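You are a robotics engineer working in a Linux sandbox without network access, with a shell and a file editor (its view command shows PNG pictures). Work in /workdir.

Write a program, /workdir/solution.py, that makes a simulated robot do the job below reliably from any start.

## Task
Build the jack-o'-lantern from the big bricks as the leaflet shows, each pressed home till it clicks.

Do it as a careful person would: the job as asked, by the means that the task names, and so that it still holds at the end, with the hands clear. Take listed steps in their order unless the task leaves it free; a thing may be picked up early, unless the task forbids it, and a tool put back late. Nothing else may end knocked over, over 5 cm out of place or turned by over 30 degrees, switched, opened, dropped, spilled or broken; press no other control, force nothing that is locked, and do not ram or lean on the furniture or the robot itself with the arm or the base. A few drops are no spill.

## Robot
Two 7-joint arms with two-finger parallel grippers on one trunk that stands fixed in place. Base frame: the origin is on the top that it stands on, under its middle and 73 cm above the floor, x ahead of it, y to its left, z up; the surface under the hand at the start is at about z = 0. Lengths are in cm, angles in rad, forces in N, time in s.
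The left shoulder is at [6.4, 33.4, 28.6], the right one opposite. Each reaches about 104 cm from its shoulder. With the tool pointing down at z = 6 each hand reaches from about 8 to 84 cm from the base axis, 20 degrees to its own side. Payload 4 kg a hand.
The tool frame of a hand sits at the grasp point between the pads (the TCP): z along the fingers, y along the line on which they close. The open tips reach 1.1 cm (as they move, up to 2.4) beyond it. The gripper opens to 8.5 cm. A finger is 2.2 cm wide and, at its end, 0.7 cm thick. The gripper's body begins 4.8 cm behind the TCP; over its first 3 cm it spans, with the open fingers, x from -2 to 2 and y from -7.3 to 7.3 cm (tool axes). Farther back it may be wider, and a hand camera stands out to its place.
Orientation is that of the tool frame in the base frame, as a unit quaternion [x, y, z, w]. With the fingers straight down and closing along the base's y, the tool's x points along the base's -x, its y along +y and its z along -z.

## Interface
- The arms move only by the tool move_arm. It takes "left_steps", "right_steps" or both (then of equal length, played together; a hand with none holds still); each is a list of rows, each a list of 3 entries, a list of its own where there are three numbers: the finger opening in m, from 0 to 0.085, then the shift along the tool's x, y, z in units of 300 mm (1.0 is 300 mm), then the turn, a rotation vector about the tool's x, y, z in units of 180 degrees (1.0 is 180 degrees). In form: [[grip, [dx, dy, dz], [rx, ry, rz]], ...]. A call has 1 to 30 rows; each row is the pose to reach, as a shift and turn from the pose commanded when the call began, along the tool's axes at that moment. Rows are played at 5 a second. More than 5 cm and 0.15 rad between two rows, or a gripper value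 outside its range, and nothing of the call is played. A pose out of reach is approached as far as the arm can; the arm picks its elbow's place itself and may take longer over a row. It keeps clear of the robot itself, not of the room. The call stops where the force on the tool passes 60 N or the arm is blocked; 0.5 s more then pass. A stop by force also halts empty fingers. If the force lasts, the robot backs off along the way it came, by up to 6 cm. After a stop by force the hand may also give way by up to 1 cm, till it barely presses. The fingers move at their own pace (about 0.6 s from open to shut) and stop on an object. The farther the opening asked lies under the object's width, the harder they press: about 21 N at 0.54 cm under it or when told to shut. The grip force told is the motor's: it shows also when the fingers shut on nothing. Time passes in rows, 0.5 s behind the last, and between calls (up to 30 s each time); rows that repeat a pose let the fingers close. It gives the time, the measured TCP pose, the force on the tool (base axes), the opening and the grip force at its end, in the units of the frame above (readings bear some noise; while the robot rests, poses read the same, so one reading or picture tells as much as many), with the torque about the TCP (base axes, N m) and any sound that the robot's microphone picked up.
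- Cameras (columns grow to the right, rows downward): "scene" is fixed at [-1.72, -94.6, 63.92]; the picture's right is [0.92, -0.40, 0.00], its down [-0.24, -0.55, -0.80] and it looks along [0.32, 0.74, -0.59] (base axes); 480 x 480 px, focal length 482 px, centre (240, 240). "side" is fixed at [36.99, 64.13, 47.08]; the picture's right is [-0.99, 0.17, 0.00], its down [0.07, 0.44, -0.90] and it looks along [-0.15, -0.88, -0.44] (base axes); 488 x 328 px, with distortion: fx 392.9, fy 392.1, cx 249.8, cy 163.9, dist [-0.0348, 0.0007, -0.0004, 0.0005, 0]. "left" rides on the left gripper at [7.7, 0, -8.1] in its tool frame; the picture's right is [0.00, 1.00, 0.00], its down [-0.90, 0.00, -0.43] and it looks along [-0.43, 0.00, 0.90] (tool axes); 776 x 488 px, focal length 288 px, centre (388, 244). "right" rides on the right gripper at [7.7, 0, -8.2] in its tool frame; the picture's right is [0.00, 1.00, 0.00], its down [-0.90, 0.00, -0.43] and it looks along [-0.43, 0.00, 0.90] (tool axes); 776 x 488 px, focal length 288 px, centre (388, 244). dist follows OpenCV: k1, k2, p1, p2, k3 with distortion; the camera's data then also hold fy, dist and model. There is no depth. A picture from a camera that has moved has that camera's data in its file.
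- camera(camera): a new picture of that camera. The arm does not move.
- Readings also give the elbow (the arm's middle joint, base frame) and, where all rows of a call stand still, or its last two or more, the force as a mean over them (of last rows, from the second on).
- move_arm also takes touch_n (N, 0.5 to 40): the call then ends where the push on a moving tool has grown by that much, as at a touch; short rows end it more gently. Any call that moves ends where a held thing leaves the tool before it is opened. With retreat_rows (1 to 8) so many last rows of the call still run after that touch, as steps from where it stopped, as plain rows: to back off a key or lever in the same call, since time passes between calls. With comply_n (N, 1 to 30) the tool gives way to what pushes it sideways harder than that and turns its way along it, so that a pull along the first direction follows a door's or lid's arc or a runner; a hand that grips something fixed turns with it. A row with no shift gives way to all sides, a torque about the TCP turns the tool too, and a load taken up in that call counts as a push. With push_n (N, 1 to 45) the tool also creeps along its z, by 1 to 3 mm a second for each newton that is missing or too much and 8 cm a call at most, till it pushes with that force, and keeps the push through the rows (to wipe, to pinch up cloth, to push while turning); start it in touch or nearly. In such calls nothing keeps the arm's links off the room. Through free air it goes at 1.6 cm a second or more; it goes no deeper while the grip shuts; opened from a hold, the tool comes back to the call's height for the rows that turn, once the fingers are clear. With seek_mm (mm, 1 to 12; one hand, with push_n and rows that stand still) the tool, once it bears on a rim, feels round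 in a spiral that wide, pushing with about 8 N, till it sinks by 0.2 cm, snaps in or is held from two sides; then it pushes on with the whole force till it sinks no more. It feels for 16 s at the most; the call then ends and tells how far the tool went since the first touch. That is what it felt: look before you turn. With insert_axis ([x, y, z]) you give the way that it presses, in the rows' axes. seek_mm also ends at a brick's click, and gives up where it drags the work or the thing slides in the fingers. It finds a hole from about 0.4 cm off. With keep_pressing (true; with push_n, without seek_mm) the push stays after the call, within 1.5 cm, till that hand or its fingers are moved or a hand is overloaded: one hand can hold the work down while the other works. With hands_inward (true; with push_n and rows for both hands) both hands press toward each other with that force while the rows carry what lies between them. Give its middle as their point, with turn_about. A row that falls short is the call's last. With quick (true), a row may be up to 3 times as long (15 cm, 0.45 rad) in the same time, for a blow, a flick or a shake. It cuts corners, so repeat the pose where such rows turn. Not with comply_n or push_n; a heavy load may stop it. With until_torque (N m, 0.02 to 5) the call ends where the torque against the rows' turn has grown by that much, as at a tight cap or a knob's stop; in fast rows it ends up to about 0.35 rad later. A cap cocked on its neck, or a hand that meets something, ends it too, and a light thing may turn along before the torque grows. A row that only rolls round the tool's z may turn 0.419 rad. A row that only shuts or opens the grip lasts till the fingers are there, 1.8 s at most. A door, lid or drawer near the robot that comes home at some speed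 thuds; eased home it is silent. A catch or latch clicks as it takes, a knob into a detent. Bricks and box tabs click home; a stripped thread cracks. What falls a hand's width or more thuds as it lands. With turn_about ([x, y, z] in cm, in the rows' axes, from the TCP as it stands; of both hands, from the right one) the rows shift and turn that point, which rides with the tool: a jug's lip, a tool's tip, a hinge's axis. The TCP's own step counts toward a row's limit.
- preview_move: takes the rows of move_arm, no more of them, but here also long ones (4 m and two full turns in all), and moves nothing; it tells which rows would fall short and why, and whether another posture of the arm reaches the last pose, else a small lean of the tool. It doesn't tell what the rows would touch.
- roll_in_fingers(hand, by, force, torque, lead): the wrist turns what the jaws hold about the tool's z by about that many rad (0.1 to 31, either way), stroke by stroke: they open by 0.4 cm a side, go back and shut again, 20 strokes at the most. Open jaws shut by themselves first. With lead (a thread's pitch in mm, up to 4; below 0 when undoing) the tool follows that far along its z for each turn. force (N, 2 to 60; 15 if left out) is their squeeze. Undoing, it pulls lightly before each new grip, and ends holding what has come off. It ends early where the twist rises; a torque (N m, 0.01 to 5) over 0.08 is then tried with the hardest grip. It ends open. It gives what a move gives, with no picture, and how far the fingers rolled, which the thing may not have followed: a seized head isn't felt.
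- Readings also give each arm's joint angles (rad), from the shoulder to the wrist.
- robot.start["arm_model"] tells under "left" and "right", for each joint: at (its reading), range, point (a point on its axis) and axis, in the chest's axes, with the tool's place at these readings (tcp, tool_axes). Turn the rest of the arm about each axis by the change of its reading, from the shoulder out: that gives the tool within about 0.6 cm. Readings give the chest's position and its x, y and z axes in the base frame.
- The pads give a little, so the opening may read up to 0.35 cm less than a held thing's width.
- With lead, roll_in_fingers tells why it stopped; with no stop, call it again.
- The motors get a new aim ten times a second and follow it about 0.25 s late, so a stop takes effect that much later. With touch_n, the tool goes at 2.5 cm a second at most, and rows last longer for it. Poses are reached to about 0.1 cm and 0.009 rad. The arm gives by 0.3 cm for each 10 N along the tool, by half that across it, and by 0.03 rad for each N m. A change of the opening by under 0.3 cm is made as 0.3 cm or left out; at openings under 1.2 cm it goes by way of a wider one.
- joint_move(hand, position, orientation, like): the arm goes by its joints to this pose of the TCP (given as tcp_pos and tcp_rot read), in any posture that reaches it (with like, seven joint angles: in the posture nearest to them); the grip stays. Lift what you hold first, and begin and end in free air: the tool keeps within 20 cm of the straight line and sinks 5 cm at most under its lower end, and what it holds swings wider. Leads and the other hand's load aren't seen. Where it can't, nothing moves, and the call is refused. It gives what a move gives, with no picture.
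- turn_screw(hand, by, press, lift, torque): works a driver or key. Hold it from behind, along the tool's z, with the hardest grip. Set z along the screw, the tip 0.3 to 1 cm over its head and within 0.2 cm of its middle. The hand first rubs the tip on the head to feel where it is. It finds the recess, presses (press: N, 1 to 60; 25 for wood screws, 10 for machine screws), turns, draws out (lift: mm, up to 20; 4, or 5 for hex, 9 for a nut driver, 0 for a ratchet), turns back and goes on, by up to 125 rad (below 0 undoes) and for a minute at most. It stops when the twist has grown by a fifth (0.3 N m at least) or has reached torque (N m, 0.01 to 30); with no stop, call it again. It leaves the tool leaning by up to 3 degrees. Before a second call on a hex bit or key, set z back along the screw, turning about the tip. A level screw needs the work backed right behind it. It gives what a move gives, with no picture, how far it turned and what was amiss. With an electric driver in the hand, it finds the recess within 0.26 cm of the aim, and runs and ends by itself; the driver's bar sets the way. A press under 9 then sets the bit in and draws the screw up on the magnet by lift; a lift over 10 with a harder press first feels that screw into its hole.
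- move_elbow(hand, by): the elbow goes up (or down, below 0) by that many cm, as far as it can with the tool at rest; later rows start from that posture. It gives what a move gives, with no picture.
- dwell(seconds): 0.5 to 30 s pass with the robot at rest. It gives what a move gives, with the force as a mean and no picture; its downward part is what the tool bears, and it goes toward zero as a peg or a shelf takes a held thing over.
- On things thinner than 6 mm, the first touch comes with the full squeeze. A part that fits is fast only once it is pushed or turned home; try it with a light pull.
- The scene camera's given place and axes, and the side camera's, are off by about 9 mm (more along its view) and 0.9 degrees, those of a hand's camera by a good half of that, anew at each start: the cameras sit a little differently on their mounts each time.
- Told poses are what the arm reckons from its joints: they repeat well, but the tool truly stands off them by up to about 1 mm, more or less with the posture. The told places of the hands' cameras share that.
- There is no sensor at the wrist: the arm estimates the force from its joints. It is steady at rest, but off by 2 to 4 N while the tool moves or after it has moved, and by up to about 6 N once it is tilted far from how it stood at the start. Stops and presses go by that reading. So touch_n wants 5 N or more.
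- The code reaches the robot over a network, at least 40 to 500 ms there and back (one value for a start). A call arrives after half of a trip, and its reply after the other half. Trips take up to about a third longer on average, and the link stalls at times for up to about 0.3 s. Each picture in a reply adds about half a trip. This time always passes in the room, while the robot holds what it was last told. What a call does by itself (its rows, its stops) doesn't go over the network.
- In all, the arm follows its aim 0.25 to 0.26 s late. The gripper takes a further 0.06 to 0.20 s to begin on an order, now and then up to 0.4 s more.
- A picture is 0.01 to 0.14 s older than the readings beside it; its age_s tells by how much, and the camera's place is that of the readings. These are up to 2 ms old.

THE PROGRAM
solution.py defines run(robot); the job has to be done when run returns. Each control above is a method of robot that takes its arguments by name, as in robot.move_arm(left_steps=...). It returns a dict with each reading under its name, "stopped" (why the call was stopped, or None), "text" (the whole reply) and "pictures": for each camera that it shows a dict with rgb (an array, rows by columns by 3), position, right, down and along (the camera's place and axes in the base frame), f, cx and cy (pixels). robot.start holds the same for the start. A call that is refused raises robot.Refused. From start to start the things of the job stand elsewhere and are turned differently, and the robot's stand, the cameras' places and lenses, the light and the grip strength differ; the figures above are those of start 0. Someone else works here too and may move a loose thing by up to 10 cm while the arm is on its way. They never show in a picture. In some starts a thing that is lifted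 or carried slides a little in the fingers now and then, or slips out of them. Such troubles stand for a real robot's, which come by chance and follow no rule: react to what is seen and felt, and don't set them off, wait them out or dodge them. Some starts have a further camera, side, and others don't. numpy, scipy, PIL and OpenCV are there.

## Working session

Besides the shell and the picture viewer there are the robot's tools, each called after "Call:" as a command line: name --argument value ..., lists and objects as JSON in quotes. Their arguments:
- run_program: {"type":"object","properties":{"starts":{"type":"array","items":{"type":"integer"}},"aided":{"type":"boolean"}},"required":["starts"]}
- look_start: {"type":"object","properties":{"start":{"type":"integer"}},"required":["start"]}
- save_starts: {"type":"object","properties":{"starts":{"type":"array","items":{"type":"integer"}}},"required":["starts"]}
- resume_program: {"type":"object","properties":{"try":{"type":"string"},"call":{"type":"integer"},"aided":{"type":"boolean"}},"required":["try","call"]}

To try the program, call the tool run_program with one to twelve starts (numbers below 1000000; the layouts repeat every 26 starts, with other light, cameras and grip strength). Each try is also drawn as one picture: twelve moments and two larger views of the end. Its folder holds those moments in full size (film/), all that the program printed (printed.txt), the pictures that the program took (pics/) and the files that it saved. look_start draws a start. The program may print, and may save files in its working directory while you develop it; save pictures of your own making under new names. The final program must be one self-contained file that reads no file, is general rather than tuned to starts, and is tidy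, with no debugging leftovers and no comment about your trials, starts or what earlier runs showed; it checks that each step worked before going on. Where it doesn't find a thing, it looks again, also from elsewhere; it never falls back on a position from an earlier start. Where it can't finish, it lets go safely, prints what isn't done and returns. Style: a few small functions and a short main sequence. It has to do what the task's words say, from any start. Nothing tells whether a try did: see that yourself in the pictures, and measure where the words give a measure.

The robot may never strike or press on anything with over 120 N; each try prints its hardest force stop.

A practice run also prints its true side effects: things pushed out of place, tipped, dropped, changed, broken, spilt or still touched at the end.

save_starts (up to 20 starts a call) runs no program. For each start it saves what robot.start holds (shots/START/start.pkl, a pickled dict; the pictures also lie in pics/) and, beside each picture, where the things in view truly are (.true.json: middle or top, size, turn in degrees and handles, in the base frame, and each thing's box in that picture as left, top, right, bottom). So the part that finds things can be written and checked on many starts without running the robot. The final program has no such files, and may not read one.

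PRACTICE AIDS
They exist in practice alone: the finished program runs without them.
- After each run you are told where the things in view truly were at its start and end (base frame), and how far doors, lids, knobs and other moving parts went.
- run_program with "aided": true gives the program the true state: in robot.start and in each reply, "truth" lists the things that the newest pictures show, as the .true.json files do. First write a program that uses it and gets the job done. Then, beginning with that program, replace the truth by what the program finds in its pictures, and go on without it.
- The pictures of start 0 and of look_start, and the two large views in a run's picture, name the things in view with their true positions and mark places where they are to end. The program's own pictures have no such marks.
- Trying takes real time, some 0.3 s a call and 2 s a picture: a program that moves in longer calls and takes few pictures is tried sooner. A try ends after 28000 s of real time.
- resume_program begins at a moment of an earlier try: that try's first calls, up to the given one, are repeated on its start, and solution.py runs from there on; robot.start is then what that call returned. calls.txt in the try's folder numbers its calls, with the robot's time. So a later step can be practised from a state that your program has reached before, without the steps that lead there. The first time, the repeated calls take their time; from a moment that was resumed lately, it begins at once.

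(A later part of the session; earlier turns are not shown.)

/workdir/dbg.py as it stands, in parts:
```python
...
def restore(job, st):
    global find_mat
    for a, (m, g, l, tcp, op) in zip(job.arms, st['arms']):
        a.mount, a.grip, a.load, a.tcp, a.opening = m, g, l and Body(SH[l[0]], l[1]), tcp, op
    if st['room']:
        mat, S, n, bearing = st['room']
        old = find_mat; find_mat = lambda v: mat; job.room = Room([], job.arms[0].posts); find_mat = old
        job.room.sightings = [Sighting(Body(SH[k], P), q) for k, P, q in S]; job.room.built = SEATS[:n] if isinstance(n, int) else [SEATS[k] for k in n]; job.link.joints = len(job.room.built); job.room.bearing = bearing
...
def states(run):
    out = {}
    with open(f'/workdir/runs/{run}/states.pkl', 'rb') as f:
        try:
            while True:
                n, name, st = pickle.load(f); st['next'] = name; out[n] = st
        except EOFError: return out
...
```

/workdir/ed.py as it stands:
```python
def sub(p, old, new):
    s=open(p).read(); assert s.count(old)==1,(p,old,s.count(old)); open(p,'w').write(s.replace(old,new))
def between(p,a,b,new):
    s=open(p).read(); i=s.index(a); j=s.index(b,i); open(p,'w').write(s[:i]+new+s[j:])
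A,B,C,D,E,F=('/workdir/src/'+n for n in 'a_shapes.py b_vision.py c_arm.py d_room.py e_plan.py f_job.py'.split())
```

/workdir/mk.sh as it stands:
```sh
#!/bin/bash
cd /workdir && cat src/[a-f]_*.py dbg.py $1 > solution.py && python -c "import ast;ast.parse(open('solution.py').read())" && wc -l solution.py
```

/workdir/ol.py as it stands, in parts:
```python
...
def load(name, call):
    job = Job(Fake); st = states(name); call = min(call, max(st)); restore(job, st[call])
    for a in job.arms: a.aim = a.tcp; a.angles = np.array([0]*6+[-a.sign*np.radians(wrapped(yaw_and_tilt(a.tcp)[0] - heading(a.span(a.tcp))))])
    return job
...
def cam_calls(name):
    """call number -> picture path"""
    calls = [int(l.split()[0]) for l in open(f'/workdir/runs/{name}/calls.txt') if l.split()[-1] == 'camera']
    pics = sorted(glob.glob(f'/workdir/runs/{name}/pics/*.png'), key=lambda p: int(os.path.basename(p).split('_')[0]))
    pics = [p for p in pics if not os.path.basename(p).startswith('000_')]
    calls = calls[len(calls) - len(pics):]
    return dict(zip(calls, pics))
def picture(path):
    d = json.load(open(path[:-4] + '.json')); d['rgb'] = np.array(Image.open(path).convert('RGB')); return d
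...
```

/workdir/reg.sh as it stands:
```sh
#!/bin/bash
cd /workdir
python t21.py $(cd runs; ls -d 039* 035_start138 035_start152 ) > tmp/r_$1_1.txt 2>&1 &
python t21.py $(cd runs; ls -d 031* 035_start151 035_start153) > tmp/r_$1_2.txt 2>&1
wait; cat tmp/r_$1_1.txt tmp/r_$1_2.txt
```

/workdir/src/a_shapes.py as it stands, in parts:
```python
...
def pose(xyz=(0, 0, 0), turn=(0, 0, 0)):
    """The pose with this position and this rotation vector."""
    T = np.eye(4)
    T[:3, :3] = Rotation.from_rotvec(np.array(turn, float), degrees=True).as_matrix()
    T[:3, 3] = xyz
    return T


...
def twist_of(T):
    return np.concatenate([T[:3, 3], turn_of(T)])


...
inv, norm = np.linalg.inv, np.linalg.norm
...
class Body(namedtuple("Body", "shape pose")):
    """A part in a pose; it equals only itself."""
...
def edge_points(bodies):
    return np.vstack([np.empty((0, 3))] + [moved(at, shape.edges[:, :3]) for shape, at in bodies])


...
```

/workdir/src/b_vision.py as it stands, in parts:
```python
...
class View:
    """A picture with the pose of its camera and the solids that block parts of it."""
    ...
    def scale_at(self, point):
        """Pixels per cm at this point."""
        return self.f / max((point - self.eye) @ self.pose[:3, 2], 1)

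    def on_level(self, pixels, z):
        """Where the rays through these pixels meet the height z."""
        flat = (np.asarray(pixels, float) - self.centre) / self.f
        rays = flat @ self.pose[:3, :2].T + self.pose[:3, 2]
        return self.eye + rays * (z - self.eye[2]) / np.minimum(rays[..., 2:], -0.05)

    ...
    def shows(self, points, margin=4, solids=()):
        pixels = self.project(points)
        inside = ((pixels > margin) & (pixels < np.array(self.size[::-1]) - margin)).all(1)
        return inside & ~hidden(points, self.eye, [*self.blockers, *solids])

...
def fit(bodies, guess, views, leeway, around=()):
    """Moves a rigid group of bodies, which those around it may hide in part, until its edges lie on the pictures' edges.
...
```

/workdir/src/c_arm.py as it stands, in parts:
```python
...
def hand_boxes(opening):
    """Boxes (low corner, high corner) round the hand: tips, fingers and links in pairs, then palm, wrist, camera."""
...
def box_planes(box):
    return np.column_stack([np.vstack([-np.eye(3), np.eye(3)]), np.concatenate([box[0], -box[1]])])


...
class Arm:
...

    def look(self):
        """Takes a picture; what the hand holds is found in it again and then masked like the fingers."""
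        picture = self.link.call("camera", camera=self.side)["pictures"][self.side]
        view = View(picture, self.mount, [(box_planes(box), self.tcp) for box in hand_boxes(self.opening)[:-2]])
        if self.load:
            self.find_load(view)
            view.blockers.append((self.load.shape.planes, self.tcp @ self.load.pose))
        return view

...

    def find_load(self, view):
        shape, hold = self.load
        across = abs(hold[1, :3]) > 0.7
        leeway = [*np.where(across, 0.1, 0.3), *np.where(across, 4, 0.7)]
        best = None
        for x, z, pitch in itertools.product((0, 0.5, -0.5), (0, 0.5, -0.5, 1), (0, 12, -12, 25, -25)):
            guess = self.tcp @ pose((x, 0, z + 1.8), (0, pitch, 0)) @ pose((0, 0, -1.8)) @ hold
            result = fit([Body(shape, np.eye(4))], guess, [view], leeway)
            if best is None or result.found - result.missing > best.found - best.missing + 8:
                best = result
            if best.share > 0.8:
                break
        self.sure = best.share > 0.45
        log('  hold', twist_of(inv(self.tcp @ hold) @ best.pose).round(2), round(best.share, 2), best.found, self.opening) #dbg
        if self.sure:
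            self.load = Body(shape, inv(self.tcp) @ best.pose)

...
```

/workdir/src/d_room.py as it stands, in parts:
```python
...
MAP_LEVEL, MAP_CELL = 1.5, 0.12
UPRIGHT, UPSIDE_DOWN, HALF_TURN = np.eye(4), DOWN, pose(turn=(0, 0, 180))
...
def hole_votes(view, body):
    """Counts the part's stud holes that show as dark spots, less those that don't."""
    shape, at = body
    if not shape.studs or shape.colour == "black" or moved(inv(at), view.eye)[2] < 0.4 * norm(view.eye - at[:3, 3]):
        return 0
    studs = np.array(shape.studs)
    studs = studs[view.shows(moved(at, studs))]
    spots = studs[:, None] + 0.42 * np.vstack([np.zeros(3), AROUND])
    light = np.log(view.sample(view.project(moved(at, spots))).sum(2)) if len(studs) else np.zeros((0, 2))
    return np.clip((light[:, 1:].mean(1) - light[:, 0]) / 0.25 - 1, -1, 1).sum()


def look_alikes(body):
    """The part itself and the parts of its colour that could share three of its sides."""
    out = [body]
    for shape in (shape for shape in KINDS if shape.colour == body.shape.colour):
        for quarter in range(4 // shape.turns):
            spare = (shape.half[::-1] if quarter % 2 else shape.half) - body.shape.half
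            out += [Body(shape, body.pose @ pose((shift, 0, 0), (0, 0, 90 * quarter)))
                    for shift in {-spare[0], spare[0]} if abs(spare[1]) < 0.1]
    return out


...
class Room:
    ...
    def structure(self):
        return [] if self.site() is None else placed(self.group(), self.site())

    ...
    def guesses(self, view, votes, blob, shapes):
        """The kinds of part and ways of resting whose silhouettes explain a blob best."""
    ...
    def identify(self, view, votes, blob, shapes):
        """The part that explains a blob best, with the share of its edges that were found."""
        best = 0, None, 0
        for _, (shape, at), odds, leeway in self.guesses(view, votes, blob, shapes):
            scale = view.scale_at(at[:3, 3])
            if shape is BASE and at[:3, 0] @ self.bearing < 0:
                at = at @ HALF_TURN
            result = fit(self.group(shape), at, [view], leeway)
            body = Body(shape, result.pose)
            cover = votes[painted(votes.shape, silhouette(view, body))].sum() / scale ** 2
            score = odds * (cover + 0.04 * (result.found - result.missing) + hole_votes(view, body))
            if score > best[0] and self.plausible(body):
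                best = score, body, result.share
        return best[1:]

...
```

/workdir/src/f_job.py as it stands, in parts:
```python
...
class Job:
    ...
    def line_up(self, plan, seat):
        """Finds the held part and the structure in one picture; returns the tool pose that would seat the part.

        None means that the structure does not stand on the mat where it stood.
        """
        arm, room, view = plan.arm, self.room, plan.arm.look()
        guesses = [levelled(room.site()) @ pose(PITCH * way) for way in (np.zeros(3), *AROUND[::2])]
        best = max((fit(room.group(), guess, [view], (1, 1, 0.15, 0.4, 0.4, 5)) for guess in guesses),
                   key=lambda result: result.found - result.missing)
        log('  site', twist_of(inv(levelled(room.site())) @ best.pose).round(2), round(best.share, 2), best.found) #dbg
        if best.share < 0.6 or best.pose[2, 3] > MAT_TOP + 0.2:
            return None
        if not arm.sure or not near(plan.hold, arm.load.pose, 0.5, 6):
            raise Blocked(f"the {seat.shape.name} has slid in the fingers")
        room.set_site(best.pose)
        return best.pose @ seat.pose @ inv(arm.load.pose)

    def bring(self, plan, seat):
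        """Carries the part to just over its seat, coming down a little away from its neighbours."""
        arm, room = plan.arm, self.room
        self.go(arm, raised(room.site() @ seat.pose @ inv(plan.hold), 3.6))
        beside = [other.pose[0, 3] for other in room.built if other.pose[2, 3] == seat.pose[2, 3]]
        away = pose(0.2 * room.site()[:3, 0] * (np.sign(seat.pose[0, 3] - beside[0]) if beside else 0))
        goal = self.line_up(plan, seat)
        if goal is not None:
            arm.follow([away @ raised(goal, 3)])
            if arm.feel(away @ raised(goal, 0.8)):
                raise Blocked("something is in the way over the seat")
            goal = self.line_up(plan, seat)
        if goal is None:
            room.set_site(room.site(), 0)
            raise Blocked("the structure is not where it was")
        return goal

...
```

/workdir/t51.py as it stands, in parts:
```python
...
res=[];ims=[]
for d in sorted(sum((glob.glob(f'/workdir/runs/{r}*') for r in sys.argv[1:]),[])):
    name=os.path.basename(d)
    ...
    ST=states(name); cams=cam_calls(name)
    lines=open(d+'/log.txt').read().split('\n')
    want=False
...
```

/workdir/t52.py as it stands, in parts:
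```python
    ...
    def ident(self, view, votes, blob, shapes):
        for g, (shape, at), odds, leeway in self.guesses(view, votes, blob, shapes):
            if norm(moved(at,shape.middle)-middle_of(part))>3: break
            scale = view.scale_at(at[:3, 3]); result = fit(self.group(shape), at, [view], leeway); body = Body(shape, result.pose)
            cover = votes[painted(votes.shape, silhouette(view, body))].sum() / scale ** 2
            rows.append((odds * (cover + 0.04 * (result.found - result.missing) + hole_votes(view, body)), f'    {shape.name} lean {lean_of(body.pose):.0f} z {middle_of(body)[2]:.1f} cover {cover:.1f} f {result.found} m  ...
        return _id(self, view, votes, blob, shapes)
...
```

```bash
cd /workdir && cat tmp/r_before_1.txt tmp/r_before_2.txt; cat > tmp/p.py <<'EOF'
from ed import *
sub(D, """        best = 0, None, 0
        for _, (shape, at), odds, leeway in self.guesses(view, votes, blob, shapes):
            scale = view.scale_at(at[:3, 3])
""", """        best, scale = (0, None, 0), view.scale_at(view.on_level(np.argwhere(blob).mean(0)[::-1], MAP_LEVEL))
        for _, (shape, at), odds, leeway in self.guesses(view, votes, blob, shapes):
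""")
sub(D, "cover + 0.04 * (result.found - result.missing)", "cover + scale / 200 * (result.found - result.missing)")
sub(D, '''    """The part itself and the parts of its colour that could share three of its sides."""
    out = [body]
''', '''    """The part itself, the same turned over, and the parts of its colour that could share three of its sides."""
    out = [body, Body(body.shape, body.pose @ pose((0, 0, body.shape.height)) @ UPSIDE_DOWN)]
''')
sub(D, "(light[:, 1:].mean(1) - light[:, 0]) / 0.25 - 1", "(np.sort(light[:, 1:])[:, 1:5].mean(1) - light[:, 0]) / 0.2 - 1")
sub(D, "if len(studs) else np.zeros((0, 2))", "if len(studs) else np.zeros((0, 9))")
EOF
python tmp/p.py 2>&1 || PYTHONPATH=/workdir python tmp/p.py; ./mk.sh; python t52.py
```

```text
035_start138 13 orange 2x1 [17.2 26.6  1.4] lean 62 q 5.0 | truth orange 2x1 0.6
035_start152 33 black 2x2 [39.7  2.7  1.9] lean 0 q 4.3 | truth black 2x4 1.6
039_start1019 55 orange 2x1 [ 36.8 -34.    1.9] lean 0 q 7.7 | truth orange 2x2 0.8
039_start1022 37 orange 2x1 [ 36.8 -29.    1.9] lean 0 q 3.6 | truth orange 2x2 0.8
039_start1022 50 orange 2x1 [ 36.4 -29.1   1.9] lean 0 q 6.3 | truth orange 2x2 0.5
039_start1034 20 orange slope [ 29.5 -29.7   1.9] lean 0 q 2.9 | truth orange 2x3 0.7
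039_start1034 26 orange slope [31.8 12.   1.9] lean 0 q 3.0 | truth orange 2x3 1.0
039_start1034 28 black 2x2 [42.6 14.3  1.9] lean 0 q 4.4 | truth black 2x4 1.8
039_start1064 16 black 2x2 [ 38.9 -24.    1.9] lean 0 q 4.1 | truth black 2x4 1.9
{'ok': 1064, 'bad': 9, 'extra': 0} 586.3466067314148
031_start139 11 orange 2x2 [44.5 27.1  1.9] lean 0 q 4.3 | truth orange 2x4 1.4
031_start139 13 orange slope [33.5  9.2  1.9] lean 0 q 5.6 | truth orange 2x1 0.7
031_start139 28 orange 2x1 [21.   9.6  1.9] lean 0 q 6.6 | truth orange slope 0.8
031_start139 34 orange slope [33.3 10.8  1.9] lean 0 q 7.6 | truth orange 2x1 0.9
031_start140 13 orange slope [23.3  7.5  1.9] lean 0 q 6.0 | truth orange 2x1 0.8
031_start140 24 base plate [26.3 -7.1  1.4] lean 4 q 2.3 | truth base plate 1.5
031_start141 16 orange slope [ 35.  -25.    1.9] lean 0 q 1.6 | truth orange 2x3 0.6
031_start141 19 orange 2x1 [ 37.2 -34.4   1.9] lean 0 q 3.5 | truth orange 2x3 1.7
031_start141 33 black 2x2 [20.6 13.2  1.9] lean 0 q 6.1 | truth black 2x2 0.7
031_start142 10 black 2x2 [44.3 18.4  1.9] lean 0 q 3.1 | truth black 2x4 1.7
031_start142 16 orange slope [ 25.6 -23.1   1.9] lean 0 q 4.7 | truth orange 2x2 0.3
031_start142 16 orange 2x1 [ 31.5 -17.6   1.9] lean 0 q 3.8 | truth orange 2x2 0.5
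031_start142 27 black 2x2 [44.5 14.9  1.9] lean 0 q 2.7 | truth black 2x4 1.8
031_start142 39 orange 2x1 [35.8 20.1  1.9] lean 0 q 5.0 | truth black 2x4 9.4
031_start142 39 orange slope [ 32.  -18.5   1.9] lean 0 q 6.2 | truth orange 2x2 1.5
031_start147 13 orange slope [31.2  3.2  1.9] lean 0 q 5.1 | truth orange 2x1 0.8
031_start147 15 base plate [25.9 -8.   1.1] lean 0 q 2.6 | truth base plate 0.6
031_start147 26 orange slope [31.4  5.   1.9] lean 0 q 5.8 | truth orange 2x1 1.0
031_start147 26 black 2x2 [39.9  5.1  1.9] lean 0 q 3.7 | truth black 2x4 2.2
031_start147 48 orange slope [ 41.3 -16.7   1.9] lean 0 q 5.4 | truth orange 2x2 1.4
031_start147 54 black 2x2 [39.9  5.7  1.9] lean 0 q 5.8 | truth black 2x4 1.6
031_start148 20 orange slope [ 46.  -32.3   1.9] lean 0 q 4.8 | truth orange 2x2 0.3
031_start148 53 orange slope [29.9 -3.3  1.9] lean 0 q 13.5 | truth orange 2x1 0.9
035_start151 8 orange 2x1 [19.4 39.8  1.9] lean 0 q 5.7 | truth orange 2x1 6.0
035_start151 8 orange slope [24.7 36.2  1.9] lean 0 q 5.8 | truth orange 2x1 0.8
035_start151 37 black 2x2 [45.6  2.1  1.9] lean 0 q 8.6 | truth black 2x4 1.7
035_start151 54 black 2x2 [45.6  2.2  1.9] lean 0 q 8.5 | truth black 2x4 1.6
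035_start153 10 black 2x2 [36.2 17.2  1.9] lean 0 q 2.8 | truth black 2x4 1.7
035_start153 23 green 2x3 plate [ 23.9 -10.4   3.5] lean 90 q 1.1 | truth orange 2x3 8.4
035_start153 46 orange slope [ 33.6 -13.5   1.9] lean 0 q 6.5 | truth orange 2x2 0.2
035_start153 50 orange 2x1 [12.4 18.2  1.4] lean 19 q 8.7 | truth orange 2x1 7.0
{'ok': 1183, 'bad': 31, 'extra': 0} 683.4336447715759
1700 solution.py
039_start1022 222 old orange 2x2 [20.8 -6.1  2.3] 3
12.9     orange slope lean 180 z 2.3 cover 9.6 f 104 m 0 holes 0.0 odds 0.94 plaus True
12.9     orange 2x2 lean 180 z 2.3 cover 9.6 f 104 m 0 holes 0.0 odds 0.94 plaus True
12.4     orange slope lean 180 z 2.3 cover 9.5 f 96 m 6 holes 0.0 odds 0.94 plaus True
12.2     orange slope lean 180 z 2.3 cover 9.4 f 96 m 6 holes 0.0 odds 0.94 plaus True
12.2     orange slope lean 0 z 1.9 cover 10.9 f 38 m 51 holes 1.8 odds 1.00 plaus True
  update [('orange 2x2', 180)]
  recog [('orange 2x2', 180)]
039_start1022 248 old orange 2x2 [25.8 -0.4  1.9] 0
14.7     orange 2x2 lean 0 z 1.9 cover 13.4 f 63 m 32 holes 0.0 odds 1.00 plaus True
13.7     orange 2x2 lean 180 z 2.3 cover 10.4 f 103 m 0 holes 0.0 odds 0.94 plaus True
13.6     orange slope lean 180 z 2.3 cover 10.4 f 102 m 0 holes 0.0 odds 0.94 plaus True
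13.3     orange slope lean 0 z 1.9 cover 12.3 f 47 m 42 holes 0.7 odds 1.00 plaus True
13.0     orange slope lean 180 z 2.3 cover 10.2 f 95 m 6 holes 0.0 odds 0.94 plaus True
  update [('orange 2x2', 180)]
  recog [('orange 2x2', 180)]
039_start1022 554 old orange 2x1 [21.8 25.6  1.9] 0
8.5     orange 2x1 lean 180 z 2.3 cover 6.1 f 74 m 0 holes 0.0 odds 0.94 plaus True
7.4     orange 2x1 lean 0 z 1.9 cover 8.1 f 47 m 21 holes -1.8 odds 1.00 plaus True
6.9     orange 2x1 lean 180 z 2.3 cover 6.1 f 54 m 23 holes 0.0 odds 0.94 plaus True
6.7     orange 2x1 lean 90 z 1.7 cover 6.9 f 33 m 36 holes 1.1 odds 0.85 plaus True
6.1     orange 2x1 lean 0 z 1.9 cover 6.1 f 28 m 51 holes 1.0 odds 1.00 plaus True
  update [('orange 2x1', 180)]
  recog [('orange 2x1', 180)]
039_start1019 382 old black 2x2 [ 39.5 -12.7   2.3] 1
13.7     black 2x2 lean 0 z 1.9 cover 12.7 f 60 m 35 holes 0.0 odds 1.00 plaus True
13.0     black 2x2 lean 180 z 2.3 cover 9.9 f 100 m 3 holes 0.0 odds 0.94 plaus True
7.3     black 2x2 lean 90 z 2.5 cover 9.9 f 31 m 64 holes 0.0 odds 0.85 plaus True
6.5     black 2x2 lean 90 z 2.5 cover 8.6 f 44 m 69 holes 0.0 odds 0.85 plaus True
5.9     black 2x2 lean 90 z 2.5 cover 8.6 f 34 m 76 holes 0.0 odds 0.85 plaus True
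  update [('black 2x2', 180)]
  recog [('black 2x2', 180)]
039_start1019 362 old black 2x2 [ 27.9 -36.    2.2] 4
0.2     black 2x2 lean 0 z 1.9 cover 1.8 f 27 m 67 holes 0.0 odds 1.00 plaus True
-0.7     black 2x2 lean 180 z 2.3 cover 0.6 f 35 m 69 holes 0.0 odds 0.94 plaus True
-3.3     black 2x2 lean 90 z 2.5 cover -0.8 f 17 m 93 holes 0.0 odds 0.85 plaus True
-3.9     black 2x2 lean 90 z 2.5 cover -0.8 f 11 m 107 holes 0.0 odds 0.85 plaus True
  update []
  recog [('black 2x2', 1)]
039_start1064 322 old yellow 2x2 [ 28.7 -14.6   2.2] 1
6.3     yellow 2x2 lean 180 z 2.3 cover 2.8 f 101 m 2 holes 0.0 odds 0.94 plaus True
5.6     yellow 2x2 lean 0 z 1.9 cover 3.9 f 52 m 43 holes 1.4 odds 1.00 plaus True
1.3     yellow 2x2 lean 90 z 2.5 cover 1.8 f 53 m 60 holes 0.0 odds 0.85 plaus True
1.1     yellow 2x2 lean 90 z 2.5 cover 1.8 f 51 m 62 holes 0.0 odds 0.85 plaus True
-1.7     yellow 2x2 lean 90 z 2.5 cover 1.6 f 27 m 68 holes -2.0 odds 0.85 plaus True
  update [('yellow 2x2', 180)]
  recog [('yellow 2x2', 180)]
039_start1034 505 old orange 2x1 [14.6 -8.8  1.4] 1
9.1     orange 2x1 lean 180 z 1.4 cover 6.7 f 75 m 0 holes 0.0 odds 0.94 plaus True
8.9     orange 2x1 lean 0 z 1.0 cover 8.5 f 47 m 22 holes -0.6 odds 1.00 plaus True
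7.3     orange 2x1 lean 90 z 0.8 cover 7.4 f 38 m 31 holes 0.9 odds 0.85 plaus True
6.3     orange slope lean 0 z 1.0 cover 6.6 f 52 m 40 holes -0.8 odds 1.00 plaus True
5.9     orange slope lean 90 z 1.6 cover 6.3 f 69 m 55 holes 0.0 odds 0.85 plaus True
  update [('orange 2x1', 180)]
  recog [('orange 2x1', 180)]
039_start1022 541 old orange 2x1 [16.9 26.7  1.3] 61
6.6     orange 2x1 lean 72 z 1.0 cover 5.6 f 42 m 27 holes 2.0 odds 0.81 plaus True
6.5     orange 2x1 lean 72 z 1.0 cover 5.7 f 40 m 29 holes 2.0 odds 0.81 plaus True
5.3     orange 2x1 lean 90 z 0.8 cover 4.4 f 60 m 14 holes 0.0 odds 0.85 plaus True
3.8     orange 2x1 lean 104 z 1.2 cover 4.1 f 46 m 29 holes 0.0 odds 0.81 plaus True
3.8     orange 2x1 lean 107 z 1.1 cover 4.5 f 40 m 35 holes 0.0 odds 0.81 plaus True
  update [('orange 2x1', 90)]
  recog [('orange 2x1', 90)]
```

```bash
cd /workdir && (./reg.sh after > /dev/null 2>&1 &) ; sleep 5; cat > tmp/p.py <<'EOF'
from ed import *
sub(C, '''    def look(self):
        """Takes a picture; what the hand holds is found in it again and then masked like the fingers."""''',
'''    def look(self, around=()):
        """Takes a picture; what the hand holds is found in it again and then masked like the fingers."""''')
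sub(C, "            self.find_load(view)\n", "            self.find_load(view, around)\n")
sub(C, "    def find_load(self, view):\n", '''    def find_load(self, view, around):
        """Fits the held part, which may have slid and which the bodies around it may hide in part."""
''')
sub(C, "result = fit([Body(shape, np.eye(4))], guess, [view], leeway)", "result = fit([Body(shape, np.eye(4))], guess, [view], leeway, around)")
sub(F, "arm, room, view = plan.arm, self.room, plan.arm.look()\n", "arm, room = plan.arm, self.room\n        view = arm.look(room.structure())\n")
EOF
PYTHONPATH=/workdir python tmp/p.py; ./mk.sh
cat > t53.py <<'EOF'
from ol import *
import sys
def log(*a): pass
R=[]
for d in sorted(sum((glob.glob(f'/workdir/runs/{r}*') for r in sys.argv[1:]),[])):
    name=os.path.basename(d); ST=states(name); cams=cam_calls(name)
    calls=[int(l[1:l.index(']')]) for l in open(d+'/log.txt') if ']   site' in l]
    job=Job(Fake)
    for call in calls:
        if call not in cams: continue
        restore(job, ST[call-1]); arm=job.arms['right' in os.path.basename(cams[call])]
        if not arm.load: continue
        body=Body(arm.load.shape, arm.tcp@arm.load.pose); S=job.room.structure()
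        view=View(picture(cams[call]), arm.mount, [(box_planes(box), arm.tcp) for box in hand_boxes(arm.opening)[:-2]])
        P=edge_points([body]); own=[(body.shape.planes, body.pose)]
        lost=view.shows(P,solids=own).sum()-view.shows(P,solids=own+[(b.shape.planes,b.pose) for b in S]).sum()
        if lost<4: continue
        old=arm.load; out=[]
        for around in ((),S):
            arm.load=old; arm.find_load(view,around); out.append(twist_of(inv(old.pose)@arm.load.pose))
        R.append(out)
        if max(norm(o[:3]) for o in out)>0.2: print(name,call,old.shape.name,lost,*(o.round(2) for o in out),flush=True)
R=np.array(R); print(len(R)); print('mean',R.mean(0).round(3)); print('mad',np.median(abs(R),0).round(3)); print('p90',np.percentile(abs(R),90,0).round(3))
EOF
timeout 570 python t53.py 039 035_start15
```

```text
1702 solution.py
  hold [-0.08 -0.02 -0.06  0.14  0.64 -0.  ] 0.7 60 3.17
  hold [-0.05 -0.02 -0.04  0.11  0.45  0.01] 0.81 58 3.17
  hold [ 0.05  0.    0.03  0.06 -0.28  0.07] 0.8 91 3.17
  hold [ 0.03  0.    0.01  0.03 -0.08  0.05] 0.9 90 3.17
  hold [ 0.05 -0.04 -0.01  0.07  0.17 -0.01] 0.65 42 3.17
  hold [ 0.02 -0.05 -0.04  0.04  0.43 -0.  ] 0.84 41 3.17
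  hold [ 0.06 -0.   -0.11  0.05 -0.23  0.07] 0.77 65 3.17
  hold [ 0.02 -0.01 -0.07  0.02 -0.04  0.1 ] 0.87 61 3.17
  hold [ 0.08  0.01 -0.04 -0.06 -0.31  0.06] 0.77 72 3.17
  hold [ 0.03  0.01  0.01 -0.04 -0.22  0.03] 0.87 69 3.17
  hold [-0.08  0.02  0.06 -0.04  0.01  0.02] 0.82 76 3.17
  hold [-0.05  0.02  0.03 -0.06 -0.07  0.05] 0.86 67 3.17
  hold [-0.08 -0.01 -0.06  0.01  0.04 -0.05] 0.74 70 3.16
  hold [-0.07 -0.01 -0.06  0.02  0.01 -0.06] 0.81 66 3.16
  hold [ 0.06  0.01  0.01  0.06 -0.26  0.04] 0.77 88 3.16
  hold [ 0.04  0.01 -0.    0.04 -0.16 -0.01] 0.83 83 3.16
  hold [ 0.01 -0.02 -0.03  0.1  -0.06  0.02] 0.75 86 3.16
  hold [-0.01 -0.03 -0.04  0.1   0.05  0.01] 0.83 82 3.16
  hold [-0.01 -0.01 -0.02 -0.07  0.03 -0.1 ] 0.69 44 3.16
  hold [-0.01 -0.01 -0.03  0.   -0.12 -0.04] 0.84 42 3.16
  hold [ 0.08 -0.02 -0.07 -0.01 -1.33  0.01] 0.74 51 3.16
  hold [ 0.02 -0.02 -0.04 -0.   -0.48  0.01] 0.82 45 3.16
  hold [ 0.01 -0.04 -0.08  0.07  0.05  0.04] 0.78 72 3.16
  hold [ 0.02 -0.04 -0.09  0.02 -0.02  0.03] 0.91 69 3.16
  hold [-0.02  0.03  0.05 -0.03  0.31 -0.03] 0.82 94 3.16
  hold [ 0.01  0.02  0.03 -0.06  0.13 -0.02] 0.9 93 3.16
  hold [-0.02  0.01  0.01  0.04  0.04 -0.05] 0.76 87 3.16
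  hold [ 0.    0.01 -0.01  0.02 -0.08 -0.02] 0.86 85 3.16
  hold [ 0.04 -0.01  0.01  0.02  0.05  0.12] 0.8 91 3.16
  hold [ 0.03 -0.01  0.01  0.    0.11  0.11] 0.88 88 3.16
  hold [ 0.08 -0.01 -0.1  -0.05 -0.26  0.03] 0.82 93 3.16
  hold [-0.   -0.01 -0.02 -0.09  0.02  0.07] 0.88 87 3.16
  hold [-0.08  0.04  0.12 -0.12 -0.02  0.05] 0.79 91 3.16
  hold [-0.07  0.04  0.12 -0.13 -0.08  0.06] 0.9 89 3.16
  hold [ 0.05 -0.04 -0.01  0.12 -0.33 -0.06] 0.73 60 3.16
  hold [-0.   -0.04  0.03  0.1   0.12 -0.02] 0.84 57 3.16
  hold [0.03 0.03 0.   0.08 0.06 0.03] 0.72 68 3.17
  hold [ 0.04  0.03  0.01  0.03 -0.07  0.02] 0.81 66 3.17
  hold [ 0.05 -0.    0.05 -0.05 -0.16 -0.08] 0.81 100 3.17
  hold [ 0.02 -0.    0.02 -0.04  0.06 -0.07] 0.86 95 3.17
  hold [ 0.01 -0.02 -0.01  0.08 -0.49  0.01] 0.83 102 3.17
  hold [-0.01 -0.02 -0.02  0.04 -0.36  0.  ] 0.88 96 3.17
  hold [-0.04  0.01  0.01  0.08 -0.02 -0.02] 0.81 100 3.17
  hold [-0.02  0.01  0.02  0.   -0.12 -0.08] 0.86 93 3.17
  hold [-0.11  0.02  0.09 -0.12  0.77  0.01] 0.66 57 3.17
  hold [-0.06  0.02  0.04 -0.13  0.38  0.01] 0.7 51 3.17
  hold [ 0.02  0.02 -0.01 -0.11 -0.1   0.04] 0.66 57 3.17
  hold [ 0.04  0.01 -0.04 -0.13 -0.25  0.05] 0.75 54 3.17
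  hold [ 0.02 -0.02 -0.02 -0.11  0.14  0.01] 0.64 56 3.17
  hold [ 0.05 -0.02 -0.05 -0.09 -0.1   0.  ] 0.76 54 3.17
  hold [ 0.02  0.    0.02 -0.15 -0.03  0.07] 0.63 55 3.17
  hold [ 0.03  0.    0.   -0.11 -0.09  0.02] 0.72 51 3.17
  hold [ 0.04 -0.03 -0.03 -0.   -0.66 -0.01] 0.72 46 3.17
  hold [-0.02 -0.03 -0.01  0.02  0.36 -0.03] 0.84 42 3.17
  hold [-0.04 -0.02  0.   -0.    0.18 -0.02] 0.69 44 3.17
  hold [-0.05 -0.01 -0.01  0.03  0.78 -0.07] 0.81 39 3.17
  hold [-0.01 -0.05  0.01 -0.03 -0.2   0.11] 0.77 72 3.17
  hold [-0.02 -0.05  0.02 -0.03 -0.12  0.09] 0.84 66 3.17
  hold [-0.02 -0.01 -0.04 -0.09  0.23  0.05] 0.81 70 3.16
  hold [ 0.04 -0.    0.   -0.   -0.25 -0.  ] 0.86 62 3.16
  hold [ 0.    0.04  0.02 -0.03 -0.02 -0.1 ] 0.72 62 3.16
  hold [ 0.    0.04  0.02 -0.03 -0.03 -0.09] 0.83 60 3.16
  hold [-0.01  0.01 -0.   -0.02 -0.11 -0.06] 0.81 91 3.16
  hold [-0.03  0.   -0.02 -0.04  0.01 -0.07] 0.86 86 3.16
  hold [ 0.02 -0.01 -0.01 -0.04 -0.13 -0.08] 0.77 88 3.16
  hold [ 0.02 -0.01 -0.01  0.   -0.12 -0.07] 0.86 86 3.16
  hold [-0.05 -0.02  0.02  0.05  0.71  0.07] 0.7 61 3.16
  hold [-0.04 -0.02  0.02  0.05  0.55  0.09] 0.74 54 3.16
  hold [ 0.05 -0.02  0.04  0.01  0.85 -0.05] 0.74 48 3.16
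  hold [ 0.04 -0.02  0.03 -0.    0.94 -0.07] 0.92 45 3.16
  hold [ 0.04 -0.02 -0.06  0.01 -0.31 -0.18] 0.82 68 3.16
  hold [-0.01 -0.02 -0.01 -0.03 -0.09 -0.13] 0.87 60 3.16
  hold [ 0.02  0.   -0.03  0.1  -0.06  0.09] 0.76 65 3.16
  hold [ 0.06 -0.   -0.    0.06 -0.34  0.05] 0.85 61 3.16
  hold [ 0.12  0.02  0.1  -0.01 -0.18  0.13] 0.76 85 3.16
  hold [ 0.09  0.02  0.08 -0.05 -0.07  0.12] 0.8 78 3.16
  hold [ 0.03 -0.   -0.03 -0.05  0.21 -0.01] 0.74 84 3.16
  hold [ 0.04 -0.   -0.02 -0.06  0.13 -0.02] 0.85 83 3.16
  hold [ 0.02 -0.04 -0.    0.03 -0.29 -0.11] 0.59 51 3.16
  hold [ 0.06 -0.05  0.03  0.05 -0.61 -0.03] 0.6 43 3.16
  hold [ 0.03 -0.01 -0.02  0.07 -0.12  0.13] 0.73 47 3.16
  hold [ 0.02 -0.02 -0.02  0.06  0.13  0.13] 0.88 44 3.16
  hold [ 0.04  0.02 -0.06  0.07 -0.2   0.19] 0.85 70 3.16
  hold [ 0.03  0.02 -0.05  0.07 -0.16  0.14] 0.93 63 3.16
  hold [-0.02 -0.06  0.06 -0.03  0.09 -0.06] 0.76 65 3.15
  hold [-0.03 -0.06  0.05  0.04  0.15 -0.02] 0.85 61 3.15
  hold [ 0.05 -0.    0.13 -0.1  -0.25 -0.02] 0.85 97 3.15
  hold [ 0.02 -0.    0.11 -0.04 -0.05 -0.  ] 0.94 95 3.15
  hold [ 0.03 -0.01 -0.04 -0.14 -0.1  -0.09] 0.8 91 3.15
  hold [ 0.02 -0.01 -0.05 -0.09  0.02 -0.08] 0.93 93 3.15
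  hold [-0.66 -0.03  0.07  0.06 28.44 -0.  ] 0.55 52 3.15
  hold [-0.03 -0.04  0.05  0.    0.43 -0.06] 0.57 46 3.15
039_start1019 392 black 2x2 14 [-0.66 -0.03  0.07  0.06 28.44 -0.  ] [-0.03 -0.04  0.05  0.    0.43 -0.06]
  hold [-0.08 -0.    0.03 -0.07 -0.11  0.07] 0.73 47 3.15
  hold [-0.08  0.    0.02 -0.03 -0.14  0.03] 0.86 43 3.15
  hold [ 0.04 -0.01 -0.04 -0.07 -0.44 -0.09] 0.77 65 3.15
  hold [ 0.03 -0.01 -0.03 -0.08 -0.42 -0.07] 0.89 62 3.15
  hold [-0.66 -0.03  0.01 -0.44 31.31  0.13] 0.57 49 3.19
  hold [ 0.23  0.    0.19 -0.18 -6.26 -0.12] 0.6 44 3.19
039_start1022 232 orange 2x2 14 [-0.66 -0.03  0.01 -0.44 31.31  0.13] [ 0.23  0.    0.19 -0.18 -6.26 -0.12]
  hold [ 0.06  0.01 -0.02  0.06 -0.88 -0.11] 0.78 74 3.15
  hold [-0.01  0.02  0.02  0.08 -0.27 -0.15] 0.91 74 3.15
  hold [ 0.01  0.06  0.01 -0.08 -0.01 -0.11] 0.81 92 3.15
  hold [ 0.01  0.06  0.01 -0.09 -0.01 -0.1 ] 0.9 91 3.15
  hold [ 0.01  0.01  0.02  0.1  -0.21 -0.  ] 0.78 88 3.15
  hold [ 0.01  0.01  0.02  0.09 -0.23 -0.01] 0.9 87 3.15
  hold [-0.04 -0.06 -0.05  0.06  0.46 -0.11] 0.56 49 3.15
  hold [-0.02 -0.06 -0.04  0.06  0.3  -0.15] 0.64 47 3.15
  hold [-0.03 -0.01  0.04  0.01 -0.09 -0.08] 0.75 85 3.16
  hold [-0.05 -0.01  0.05  0.01  0.07 -0.07] 0.86 86 3.16
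  hold [-0.04 -0.02  0.01 -0.    0.09  0.16] 0.72 81 3.16
  hold [-0.05 -0.03  0.02 -0.08  0.19  0.15] 0.85 82 3.16
  hold [ 0.01  0.04  0.04 -0.19  0.89 -0.05] 0.83 95 3.16
  hold [ 0.03  0.04  0.03 -0.19  0.8  -0.  ] 0.89 90 3.16
  hold [-0.04 -0.04 -0.   -0.04  0.1   0.03] 0.74 84 3.16
  hold [-0.05 -0.04  0.   -0.08  0.17  0.07] 0.8 78 3.16
  hold [-0.01 -0.    0.01  0.02  0.11  0.01] 0.76 86 3.16
  hold [-0.01 -0.    0.01 -0.04  0.12  0.02] 0.81 80 3.16
  hold [-0.09  0.03  0.04  0.02  0.35  0.01] 0.56 49 3.16
  hold [-0.06  0.02  0.02 -0.02  0.21  0.01] 0.66 48 3.16
  hold [-0.09  0.01  0.11  0.19  1.16 -0.14] 0.59 51 3.16
  hold [-0.02 -0.01  0.04  0.08  0.76 -0.13] 0.69 49 3.16
  hold [-0.62  0.02  0.55 -0.03  4.73  0.04] 0.56 49 3.16
  hold [ 0.03  0.02  0.01 -0.04  1.02 -0.22] 0.61 44 3.16
039_start1027 474 black 2x2 16 [-0.62  0.02  0.55 -0.03  4.73  0.04] [ 0.03  0.02  0.01 -0.04  1.02 -0.22]
  hold [-0.06  0.02  0.04  0.15  0.61 -0.09] 0.55 48 3.16
  hold [-0.03  0.02  0.02  0.09  0.32 -0.07] 0.6 43 3.16
  hold [-0.01 -0.02  0.03 -0.04  0.28  0.15] 0.56 49 3.16
  hold [-0.01 -0.02  0.02 -0.04  0.32  0.15] 0.65 46 3.16
  hold [-0.05  0.02  0.02  0.13  0.72 -0.14] 0.57 50 3.16
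  hold [-0.04  0.01  0.01  0.05  0.59 -0.15] 0.71 51 3.16
  hold [ 0.01 -0.02  0.02  0.01  0.4   0.03] 0.63 55 3.16
  hold [ 0.04 -0.03  0.01 -0.04  0.25  0.13] 0.72 52 3.16
  hold [ 0.08  0.01 -0.1   0.08 -0.27  0.08] 0.82 67 3.16
  hold [ 0.04  0.02 -0.07  0.1  -0.11  0.09] 0.9 61 3.16
  hold [-0.03  0.04 -0.05 -0.14  0.33 -0.02] 0.72 63 3.16
  hold [-0.02  0.04 -0.04 -0.13  0.24 -0.01] 0.86 63 3.16
  hold [-0.01  0.02 -0.02 -0.13  0.04  0.03] 0.8 91 3.16
  hold [-0.02  0.02 -0.02 -0.12  0.12  0.03] 0.88 88 3.16
  hold [-0.06  0.01 -0.01  0.02  0.18  0.18] 0.53 46 3.16
  hold [-0.03  0.01  0.02  0.03 -0.04  0.06] 0.57 41 3.16
  hold [ 0.06 -0.02 -0.04 -0.06  0.14 -0.03] 0.64 41 3.16
  hold [ 0.05 -0.01 -0.04 -0.03  0.24 -0.03] 0.8 40 3.16
  hold [-0.    0.02  0.02  0.   -0.08  0.07] 0.77 64 3.16
  hold [-0.01  0.03  0.03  0.03 -0.02  0.04] 0.84 58 3.16
  hold [-0.04 -0.04 -0.01  0.02 -0.09  0.04] 0.79 69 3.17
  hold [-0.05 -0.04  0.    0.02  0.03  0.03] 0.92 67 3.17
  hold [ 0.01  0.01 -0.03 -0.09  0.19  0.04] 0.82 72 3.17
  hold [ 0.02  0.01 -0.03 -0.09  0.09  0.05] 0.92 69 3.17
  hold [-0.01  0.02  0.09  0.08 -0.17 -0.13] 0.73 64 3.17
  hold [ 0.01  0.03  0.07  0.13 -0.38 -0.13] 0.82 62 3.17
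  hold [ 0.02 -0.01  0.03 -0.01 -0.13 -0.06] 0.87 99 3.17
  hold [ 0.03 -0.01  0.03  0.02 -0.22 -0.05] 0.94 96 3.17
  hold [-0.1  -0.03  0.1  -0.01  0.69 -0.02] 0.86 96 3.17
  hold [-0.04 -0.03  0.06 -0.01  0.22 -0.01] 0.98 96 3.17
  hold [ 0.1   0.   -0.01  0.01 -1.41 -0.03] 0.7 45 3.17
  hold [ 0.07  0.    0.    0.02 -0.97 -0.07] 0.84 42 3.17
  hold [-0.03 -0.    0.    0.12 -0.11 -0.12] 0.84 68 3.17
  hold [ 0.02 -0.   -0.05  0.09 -0.23 -0.14] 0.94 63 3.17
  hold [-0.04 -0.03  0.03  0.04  0.09 -0.08] 0.77 66 3.15
  hold [-0.04 -0.03  0.03  0.03  0.08 -0.09] 0.92 66 3.15
  hold [-0.01 -0.01 -0.02 -0.13 -0.03  0.01] 0.82 92 3.15
  hold [-0.   -0.01 -0.01 -0.14 -0.05 -0.  ] 0.9 88 3.15
  hold [-0.01 -0.01  0.01 -0.17  0.11  0.01] 0.79 89 3.15
  hold [-0.01 -0.01  0.   -0.16  0.16 -0.  ] 0.86 86 3.15
  hold [-0.03 -0.01  0.02 -0.04  0.17 -0.03] 0.8 99 3.15
  hold [-0.   -0.01  0.01 -0.02 -0.1  -0.01] 0.89 96 3.15
  hold [-0.02 -0.01  0.01  0.05  0.33  0.06] 0.52 45 3.15
  hold [ 0.05 -0.01  0.06 -0.01 -0.33 -0.  ] 0.62 45 3.15
  hold [ 0.01  0.02  0.03 -0.05  0.55  0.12] 0.61 53 3.15
  hold [ 0.    0.02  0.03 -0.03  0.61  0.13] 0.62 45 3.15
  hold [ 0.02  0.01 -0.02  0.04  0.01  0.08] 0.73 61 3.15
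  hold [ 0.02  0.01 -0.02  0.04  0.05  0.08] 0.91 61 3.15
  hold [-0.02 -0.01 -0.01  0.01  0.5  -0.15] 0.79 68 3.17
  hold [ 0.   -0.    0.    0.05  0.27 -0.1 ] 0.88 63 3.17
  hold [ 0.07  0.01  0.05  0.21 -0.14 -0.02] 0.83 95 3.17
  hold [ 0.06  0.    0.04  0.19 -0.07 -0.02] 0.93 93 3.17
  hold [-0.02  0.03 -0.04  0.1   0.14  0.11] 0.87 99 3.17
  hold [ 0.01  0.03 -0.01  0.17 -0.11  0.05] 0.91 90 3.17
  hold [ 0.03 -0.02  0.04  0.18 -0.13 -0.12] 0.82 94 3.17
  hold [ 0.02 -0.02  0.03  0.18 -0.1  -0.13] 0.89 91 3.17
  hold [-0.02  0.03 -0.02  0.05 -0.05  0.  ] 0.84 96 3.17
  hold [-0.03  0.02 -0.02  0.02  0.02 -0.01] 0.9 88 3.17
  hold [ 0.04 -0.01  0.02  0.11 -0.16 -0.  ] 0.8 91 3.17
  hold [ 0.02 -0.01  0.01  0.08 -0.05  0.  ] 0.92 91 3.17
  hold [-0.03  0.    0.02  0.14 -0.02  0.07] 0.78 50 3.17
  hold [-0.05 -0.   -0.    0.07  0.37  0.04] 0.96 48 3.17
  hold [-0.   -0.01  0.01 -0.12  0.18 -0.19] 0.81 68 3.17
  hold [ 0.02 -0.01 -0.02 -0.14  0.07 -0.18] 0.9 62 3.17
93
mean [[-0.019 -0.003  0.01   0.     0.719 -0.002]
 [ 0.004 -0.003  0.006 -0.004 -0.015 -0.009]]
mad [[0.032 0.017 0.026 0.06  0.176 0.059]
 [0.027 0.016 0.024 0.045 0.134 0.053]]
p90 [[0.08  0.039 0.091 0.143 0.757 0.128]
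 [0.06  0.041 0.061 0.13  0.585 0.134]]
```

```bash
cd /workdir && for i in $(seq 56); do pgrep -f t21.py >/dev/null || break; sleep 10; done; cat tmp/r_after_1.txt tmp/r_after_2.txt | cut -c1-110
```

```text
035_start138 13 orange 2x1 [17.2 26.6  1.4] lean 62 q 5.0 | truth orange 2x1 0.6
035_start152 33 black 2x2 [39.7  2.7  1.9] lean 0 q 4.3 | truth black 2x4 1.6
039_start1019 55 orange 2x1 [ 36.8 -34.    1.9] lean 0 q 7.7 | truth orange 2x2 0.8
039_start1022 37 orange 2x1 [ 36.8 -29.    1.9] lean 0 q 3.6 | truth orange 2x2 0.8
039_start1022 50 orange 2x1 [ 36.4 -29.1   1.9] lean 0 q 6.3 | truth orange 2x2 0.5
039_start1034 20 orange slope [ 29.5 -29.7   1.9] lean 0 q 2.9 | truth orange 2x3 0.7
039_start1034 26 orange slope [31.8 12.   1.9] lean 0 q 3.0 | truth orange 2x3 1.0
039_start1034 28 green 2x3 plate [17.4 19.5  1.1] lean 161 q 3.6 | truth orange 2x1 7.8
039_start1034 28 black 2x2 [42.6 14.3  1.9] lean 0 q 4.4 | truth black 2x4 1.8
039_start1064 16 black 2x2 [ 38.9 -24.    1.9] lean 0 q 4.1 | truth black 2x4 1.9
039_start1064 25 orange 2x1 [21.8  2.4  1.9] lean 0 q 5.6 | truth orange slope 0.8
{'ok': 1063, 'bad': 11, 'extra': 0} 700.603536605835
031_start139 11 orange 2x2 [44.5 27.1  1.9] lean 0 q 4.3 | truth orange 2x4 1.4
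031_start139 13 orange slope [33.5  9.2  1.9] lean 0 q 5.6 | truth orange 2x1 0.7
031_start139 28 orange 2x1 [21.   9.6  1.9] lean 0 q 6.6 | truth orange slope 0.8
031_start139 34 orange slope [33.3 10.8  1.9] lean 0 q 7.6 | truth orange 2x1 0.9
031_start140 13 orange slope [23.3  7.5  1.9] lean 0 q 6.0 | truth orange 2x1 0.8
031_start140 24 base plate [26.3 -7.1  1.4] lean 4 q 2.3 | truth base plate 1.5
031_start141 16 orange slope [ 35.  -25.    1.9] lean 0 q 1.6 | truth orange 2x3 0.6
031_start141 19 orange 2x1 [ 37.2 -34.4   1.9] lean 0 q 3.5 | truth orange 2x3 1.7
031_start141 33 black 2x2 [20.6 13.2  1.9] lean 0 q 6.1 | truth black 2x2 0.7
031_start142 10 black 2x2 [44.3 18.4  1.9] lean 0 q 3.1 | truth black 2x4 1.7
031_start142 16 orange slope [ 25.6 -23.1   1.9] lean 0 q 4.7 | truth orange 2x2 0.3
031_start142 16 orange 2x1 [ 31.5 -17.6   1.9] lean 0 q 3.8 | truth orange 2x2 0.5
031_start142 27 black 2x2 [44.5 14.9  1.9] lean 0 q 2.7 | truth black 2x4 1.8
031_start142 39 orange 2x1 [35.8 20.1  1.9] lean 0 q 5.0 | truth black 2x4 9.4
031_start142 39 orange slope [ 32.  -18.5   1.9] lean 0 q 6.2 | truth orange 2x2 1.5
031_start147 13 orange slope [31.2  3.2  1.9] lean 0 q 5.1 | truth orange 2x1 0.8
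031_start147 15 base plate [25.9 -8.   1.1] lean 0 q 2.6 | truth base plate 0.6
031_start147 26 orange slope [31.4  5.   1.9] lean 0 q 5.8 | truth orange 2x1 1.0
031_start147 26 black 2x2 [39.9  5.1  1.9] lean 0 q 3.7 | truth black 2x4 2.2
031_start147 48 orange slope [ 41.3 -16.7   1.9] lean 0 q 5.4 | truth orange 2x2 1.4
031_start147 54 black 2x2 [39.9  5.7  1.9] lean 0 q 5.8 | truth black 2x4 1.6
031_start148 20 orange slope [ 46.  -32.3   1.9] lean 0 q 4.8 | truth orange 2x2 0.3
031_start148 53 orange slope [29.9 -3.3  1.9] lean 0 q 13.5 | truth orange 2x1 0.9
035_start151 8 orange 2x1 [19.4 39.8  1.9] lean 0 q 5.7 | truth orange 2x1 6.0
035_start151 8 orange slope [24.7 36.2  1.9] lean 0 q 5.8 | truth orange 2x1 0.8
035_start151 10 orange 2x1 [18.9 25.4  2.3] lean 180 q 4.6 | truth orange 2x4 2.3
035_start151 37 black 2x2 [45.6  2.1  1.9] lean 0 q 8.6 | truth black 2x4 1.7
035_start151 54 black 2x2 [45.6  2.2  1.9] lean 0 q 8.5 | truth black 2x4 1.6
035_start153 10 black 2x2 [36.2 17.2  1.9] lean 0 q 2.8 | truth black 2x4 1.7
035_start153 23 green 2x3 plate [ 23.9 -10.4   3.5] lean 90 q 1.1 | truth orange 2x3 8.4
035_start153 46 orange slope [ 33.6 -13.5   1.9] lean 0 q 6.5 | truth orange 2x2 0.2
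035_start153 50 orange 2x1 [12.4 18.2  1.4] lean 19 q 8.7 | truth orange 2x1 7.0
{'ok': 1183, 'bad': 32, 'extra': 0} 808.9041249752045
```

```bash
cd /workdir; ls -d runs/029* runs/03[0159]* runs/037* | wc -l; cat runs/029*/log.txt runs/03[01579]*/log.txt | grep 'TROUBLE\|HEARD' | grep -v INJECTED | sed 's/^\[[0-9]*\] //; s/\[.*//; s/orange 2x[0-9]\|black 2x[0-9]\|yellow 2x2\|orange slope\|green 2x3 plate\|brown 2x2\|brown tile/X/; s/left\|right/H/g; s/row [0-9]*/row/' | cut -c1-110 | sort | uniq -c | sort -rn; grep -H 'left the tool' runs/029*/log.txt runs/03[01579]*/log.txt | grep TROUBLE | sed 's/runs.//; s/.log.txt:/ /; s/TROUBLE.*measured one//'; grep -H 'structure is not\|no longer' runs/029*/log.txt runs/03[015]*/log.txt | sed 's/runs.//; s/.log.txt:/ /'
```

```text
40
     42 TROUBLE the X is no longer where it was 
     20 HEARD heard: thud
     12 TROUBLE the X has slid in the fingers 
     12 TROUBLE the H hand did not get through: stopped in row (H hand): the held thing H the tool; the commanded pose
      6 TROUBLE the H hand did not get through: out of reach 
      3 TROUBLE the jaws did not close on the X 
      3 HEARD heard: pop
      2 TROUBLE the hand does not hold a X as planned 
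      2 HEARD heard: pop, click
      1 TROUBLE the structure is not where it was 
      1 TROUBLE the X did not go onto the studs 
      1 TROUBLE something is in the way over the seat 
      1 HEARD heard: click, pop
029_start107 [203]  [ 36.2 -58.6   9.9]
029_start124 [388]  [31.1  5.4 12.4]
030_start132 [491]  [29.7  4.2 16.5]
031_start139 [148]  [ 36.7 -12.8   9.8]
031_start146 [411]  [22.3  3.3  7.3]
035_start153 [257]  [ 32.3 -36.4   8.5]
037_start1014 [129]  [ 36.2 -27.1  10.3]
037_start1014 [197]  [ 34.6 -45.8  10.4]
037_start1014 [291]  [ 30.3 -52.8   9. ]
037_start1016 [299]  [35.9 22.8 11.6]
039_start1022 [565]  [ 38.9 -15.3  19.6]
039_start1064 [225]  [ 40.5 -30.4  10.1]
029_start117 [60] TROUBLE the green 2x3 plate is no longer where it was [19.9  6.6  9.2]
030_start132 [540] TROUBLE the green 2x3 plate is no longer where it was [37.2  0.  10.6]
030_start132 [549] TROUBLE the green 2x3 plate is no longer where it was [32.  -2.4 10.5]
030_start132 [557] TROUBLE the green 2x3 plate is no longer where it was [26.7 14.6  8.4]
030_start132 [629] TROUBLE the green 2x3 plate is no longer where it was [37.2 -0.  10.6]
030_start132 [666] TROUBLE the green 2x3 plate is no longer where it was [37.1  0.  10.5]
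030_start132 [703] TROUBLE the green 2x3 plate is no longer where it was [37.2 -0.  10.6]
030_start132 [740] TROUBLE the green 2x3 plate is no longer where it was [37.2  0.1 10.6]
030_start137 [59] TROUBLE the green 2x3 plate is no longer where it was [22.5  7.1  9.3]
031_start142 [453] TROUBLE the orange slope is no longer where it was [16.  51.   8.4]
031_start142 [463] TROUBLE the orange slope is no longer where it was [14.8 50.5  7.9]
031_start142 [472] TROUBLE the orange slope is no longer where it was [14.6 51.1  7.9]
031_start142 [482] TROUBLE the orange slope is no longer where it was [14.8 51.   8. ]
031_start142 [492] TROUBLE the orange slope is no longer where it was [14.8 51.   7.9]
031_start142 [502] TROUBLE the orange slope is no longer where it was [14.7 51.   7.9]
031_start142 [512] TROUBLE the orange slope is no longer where it was [14.7 51.1  8. ]
031_start142 [522] TROUBLE the orange slope is no longer where it was [16.5 51.1  8.4]
031_start145 [59] TROUBLE the green 2x3 plate is no longer where it was [26.5  7.4  9.2]
035_start138 [354] TROUBLE the orange 2x1 is no longer where it was [19.1 27.   8.9]
035_start138 [364] TROUBLE the orange 2x1 is no longer where it was [21.  26.9  6.9]
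```

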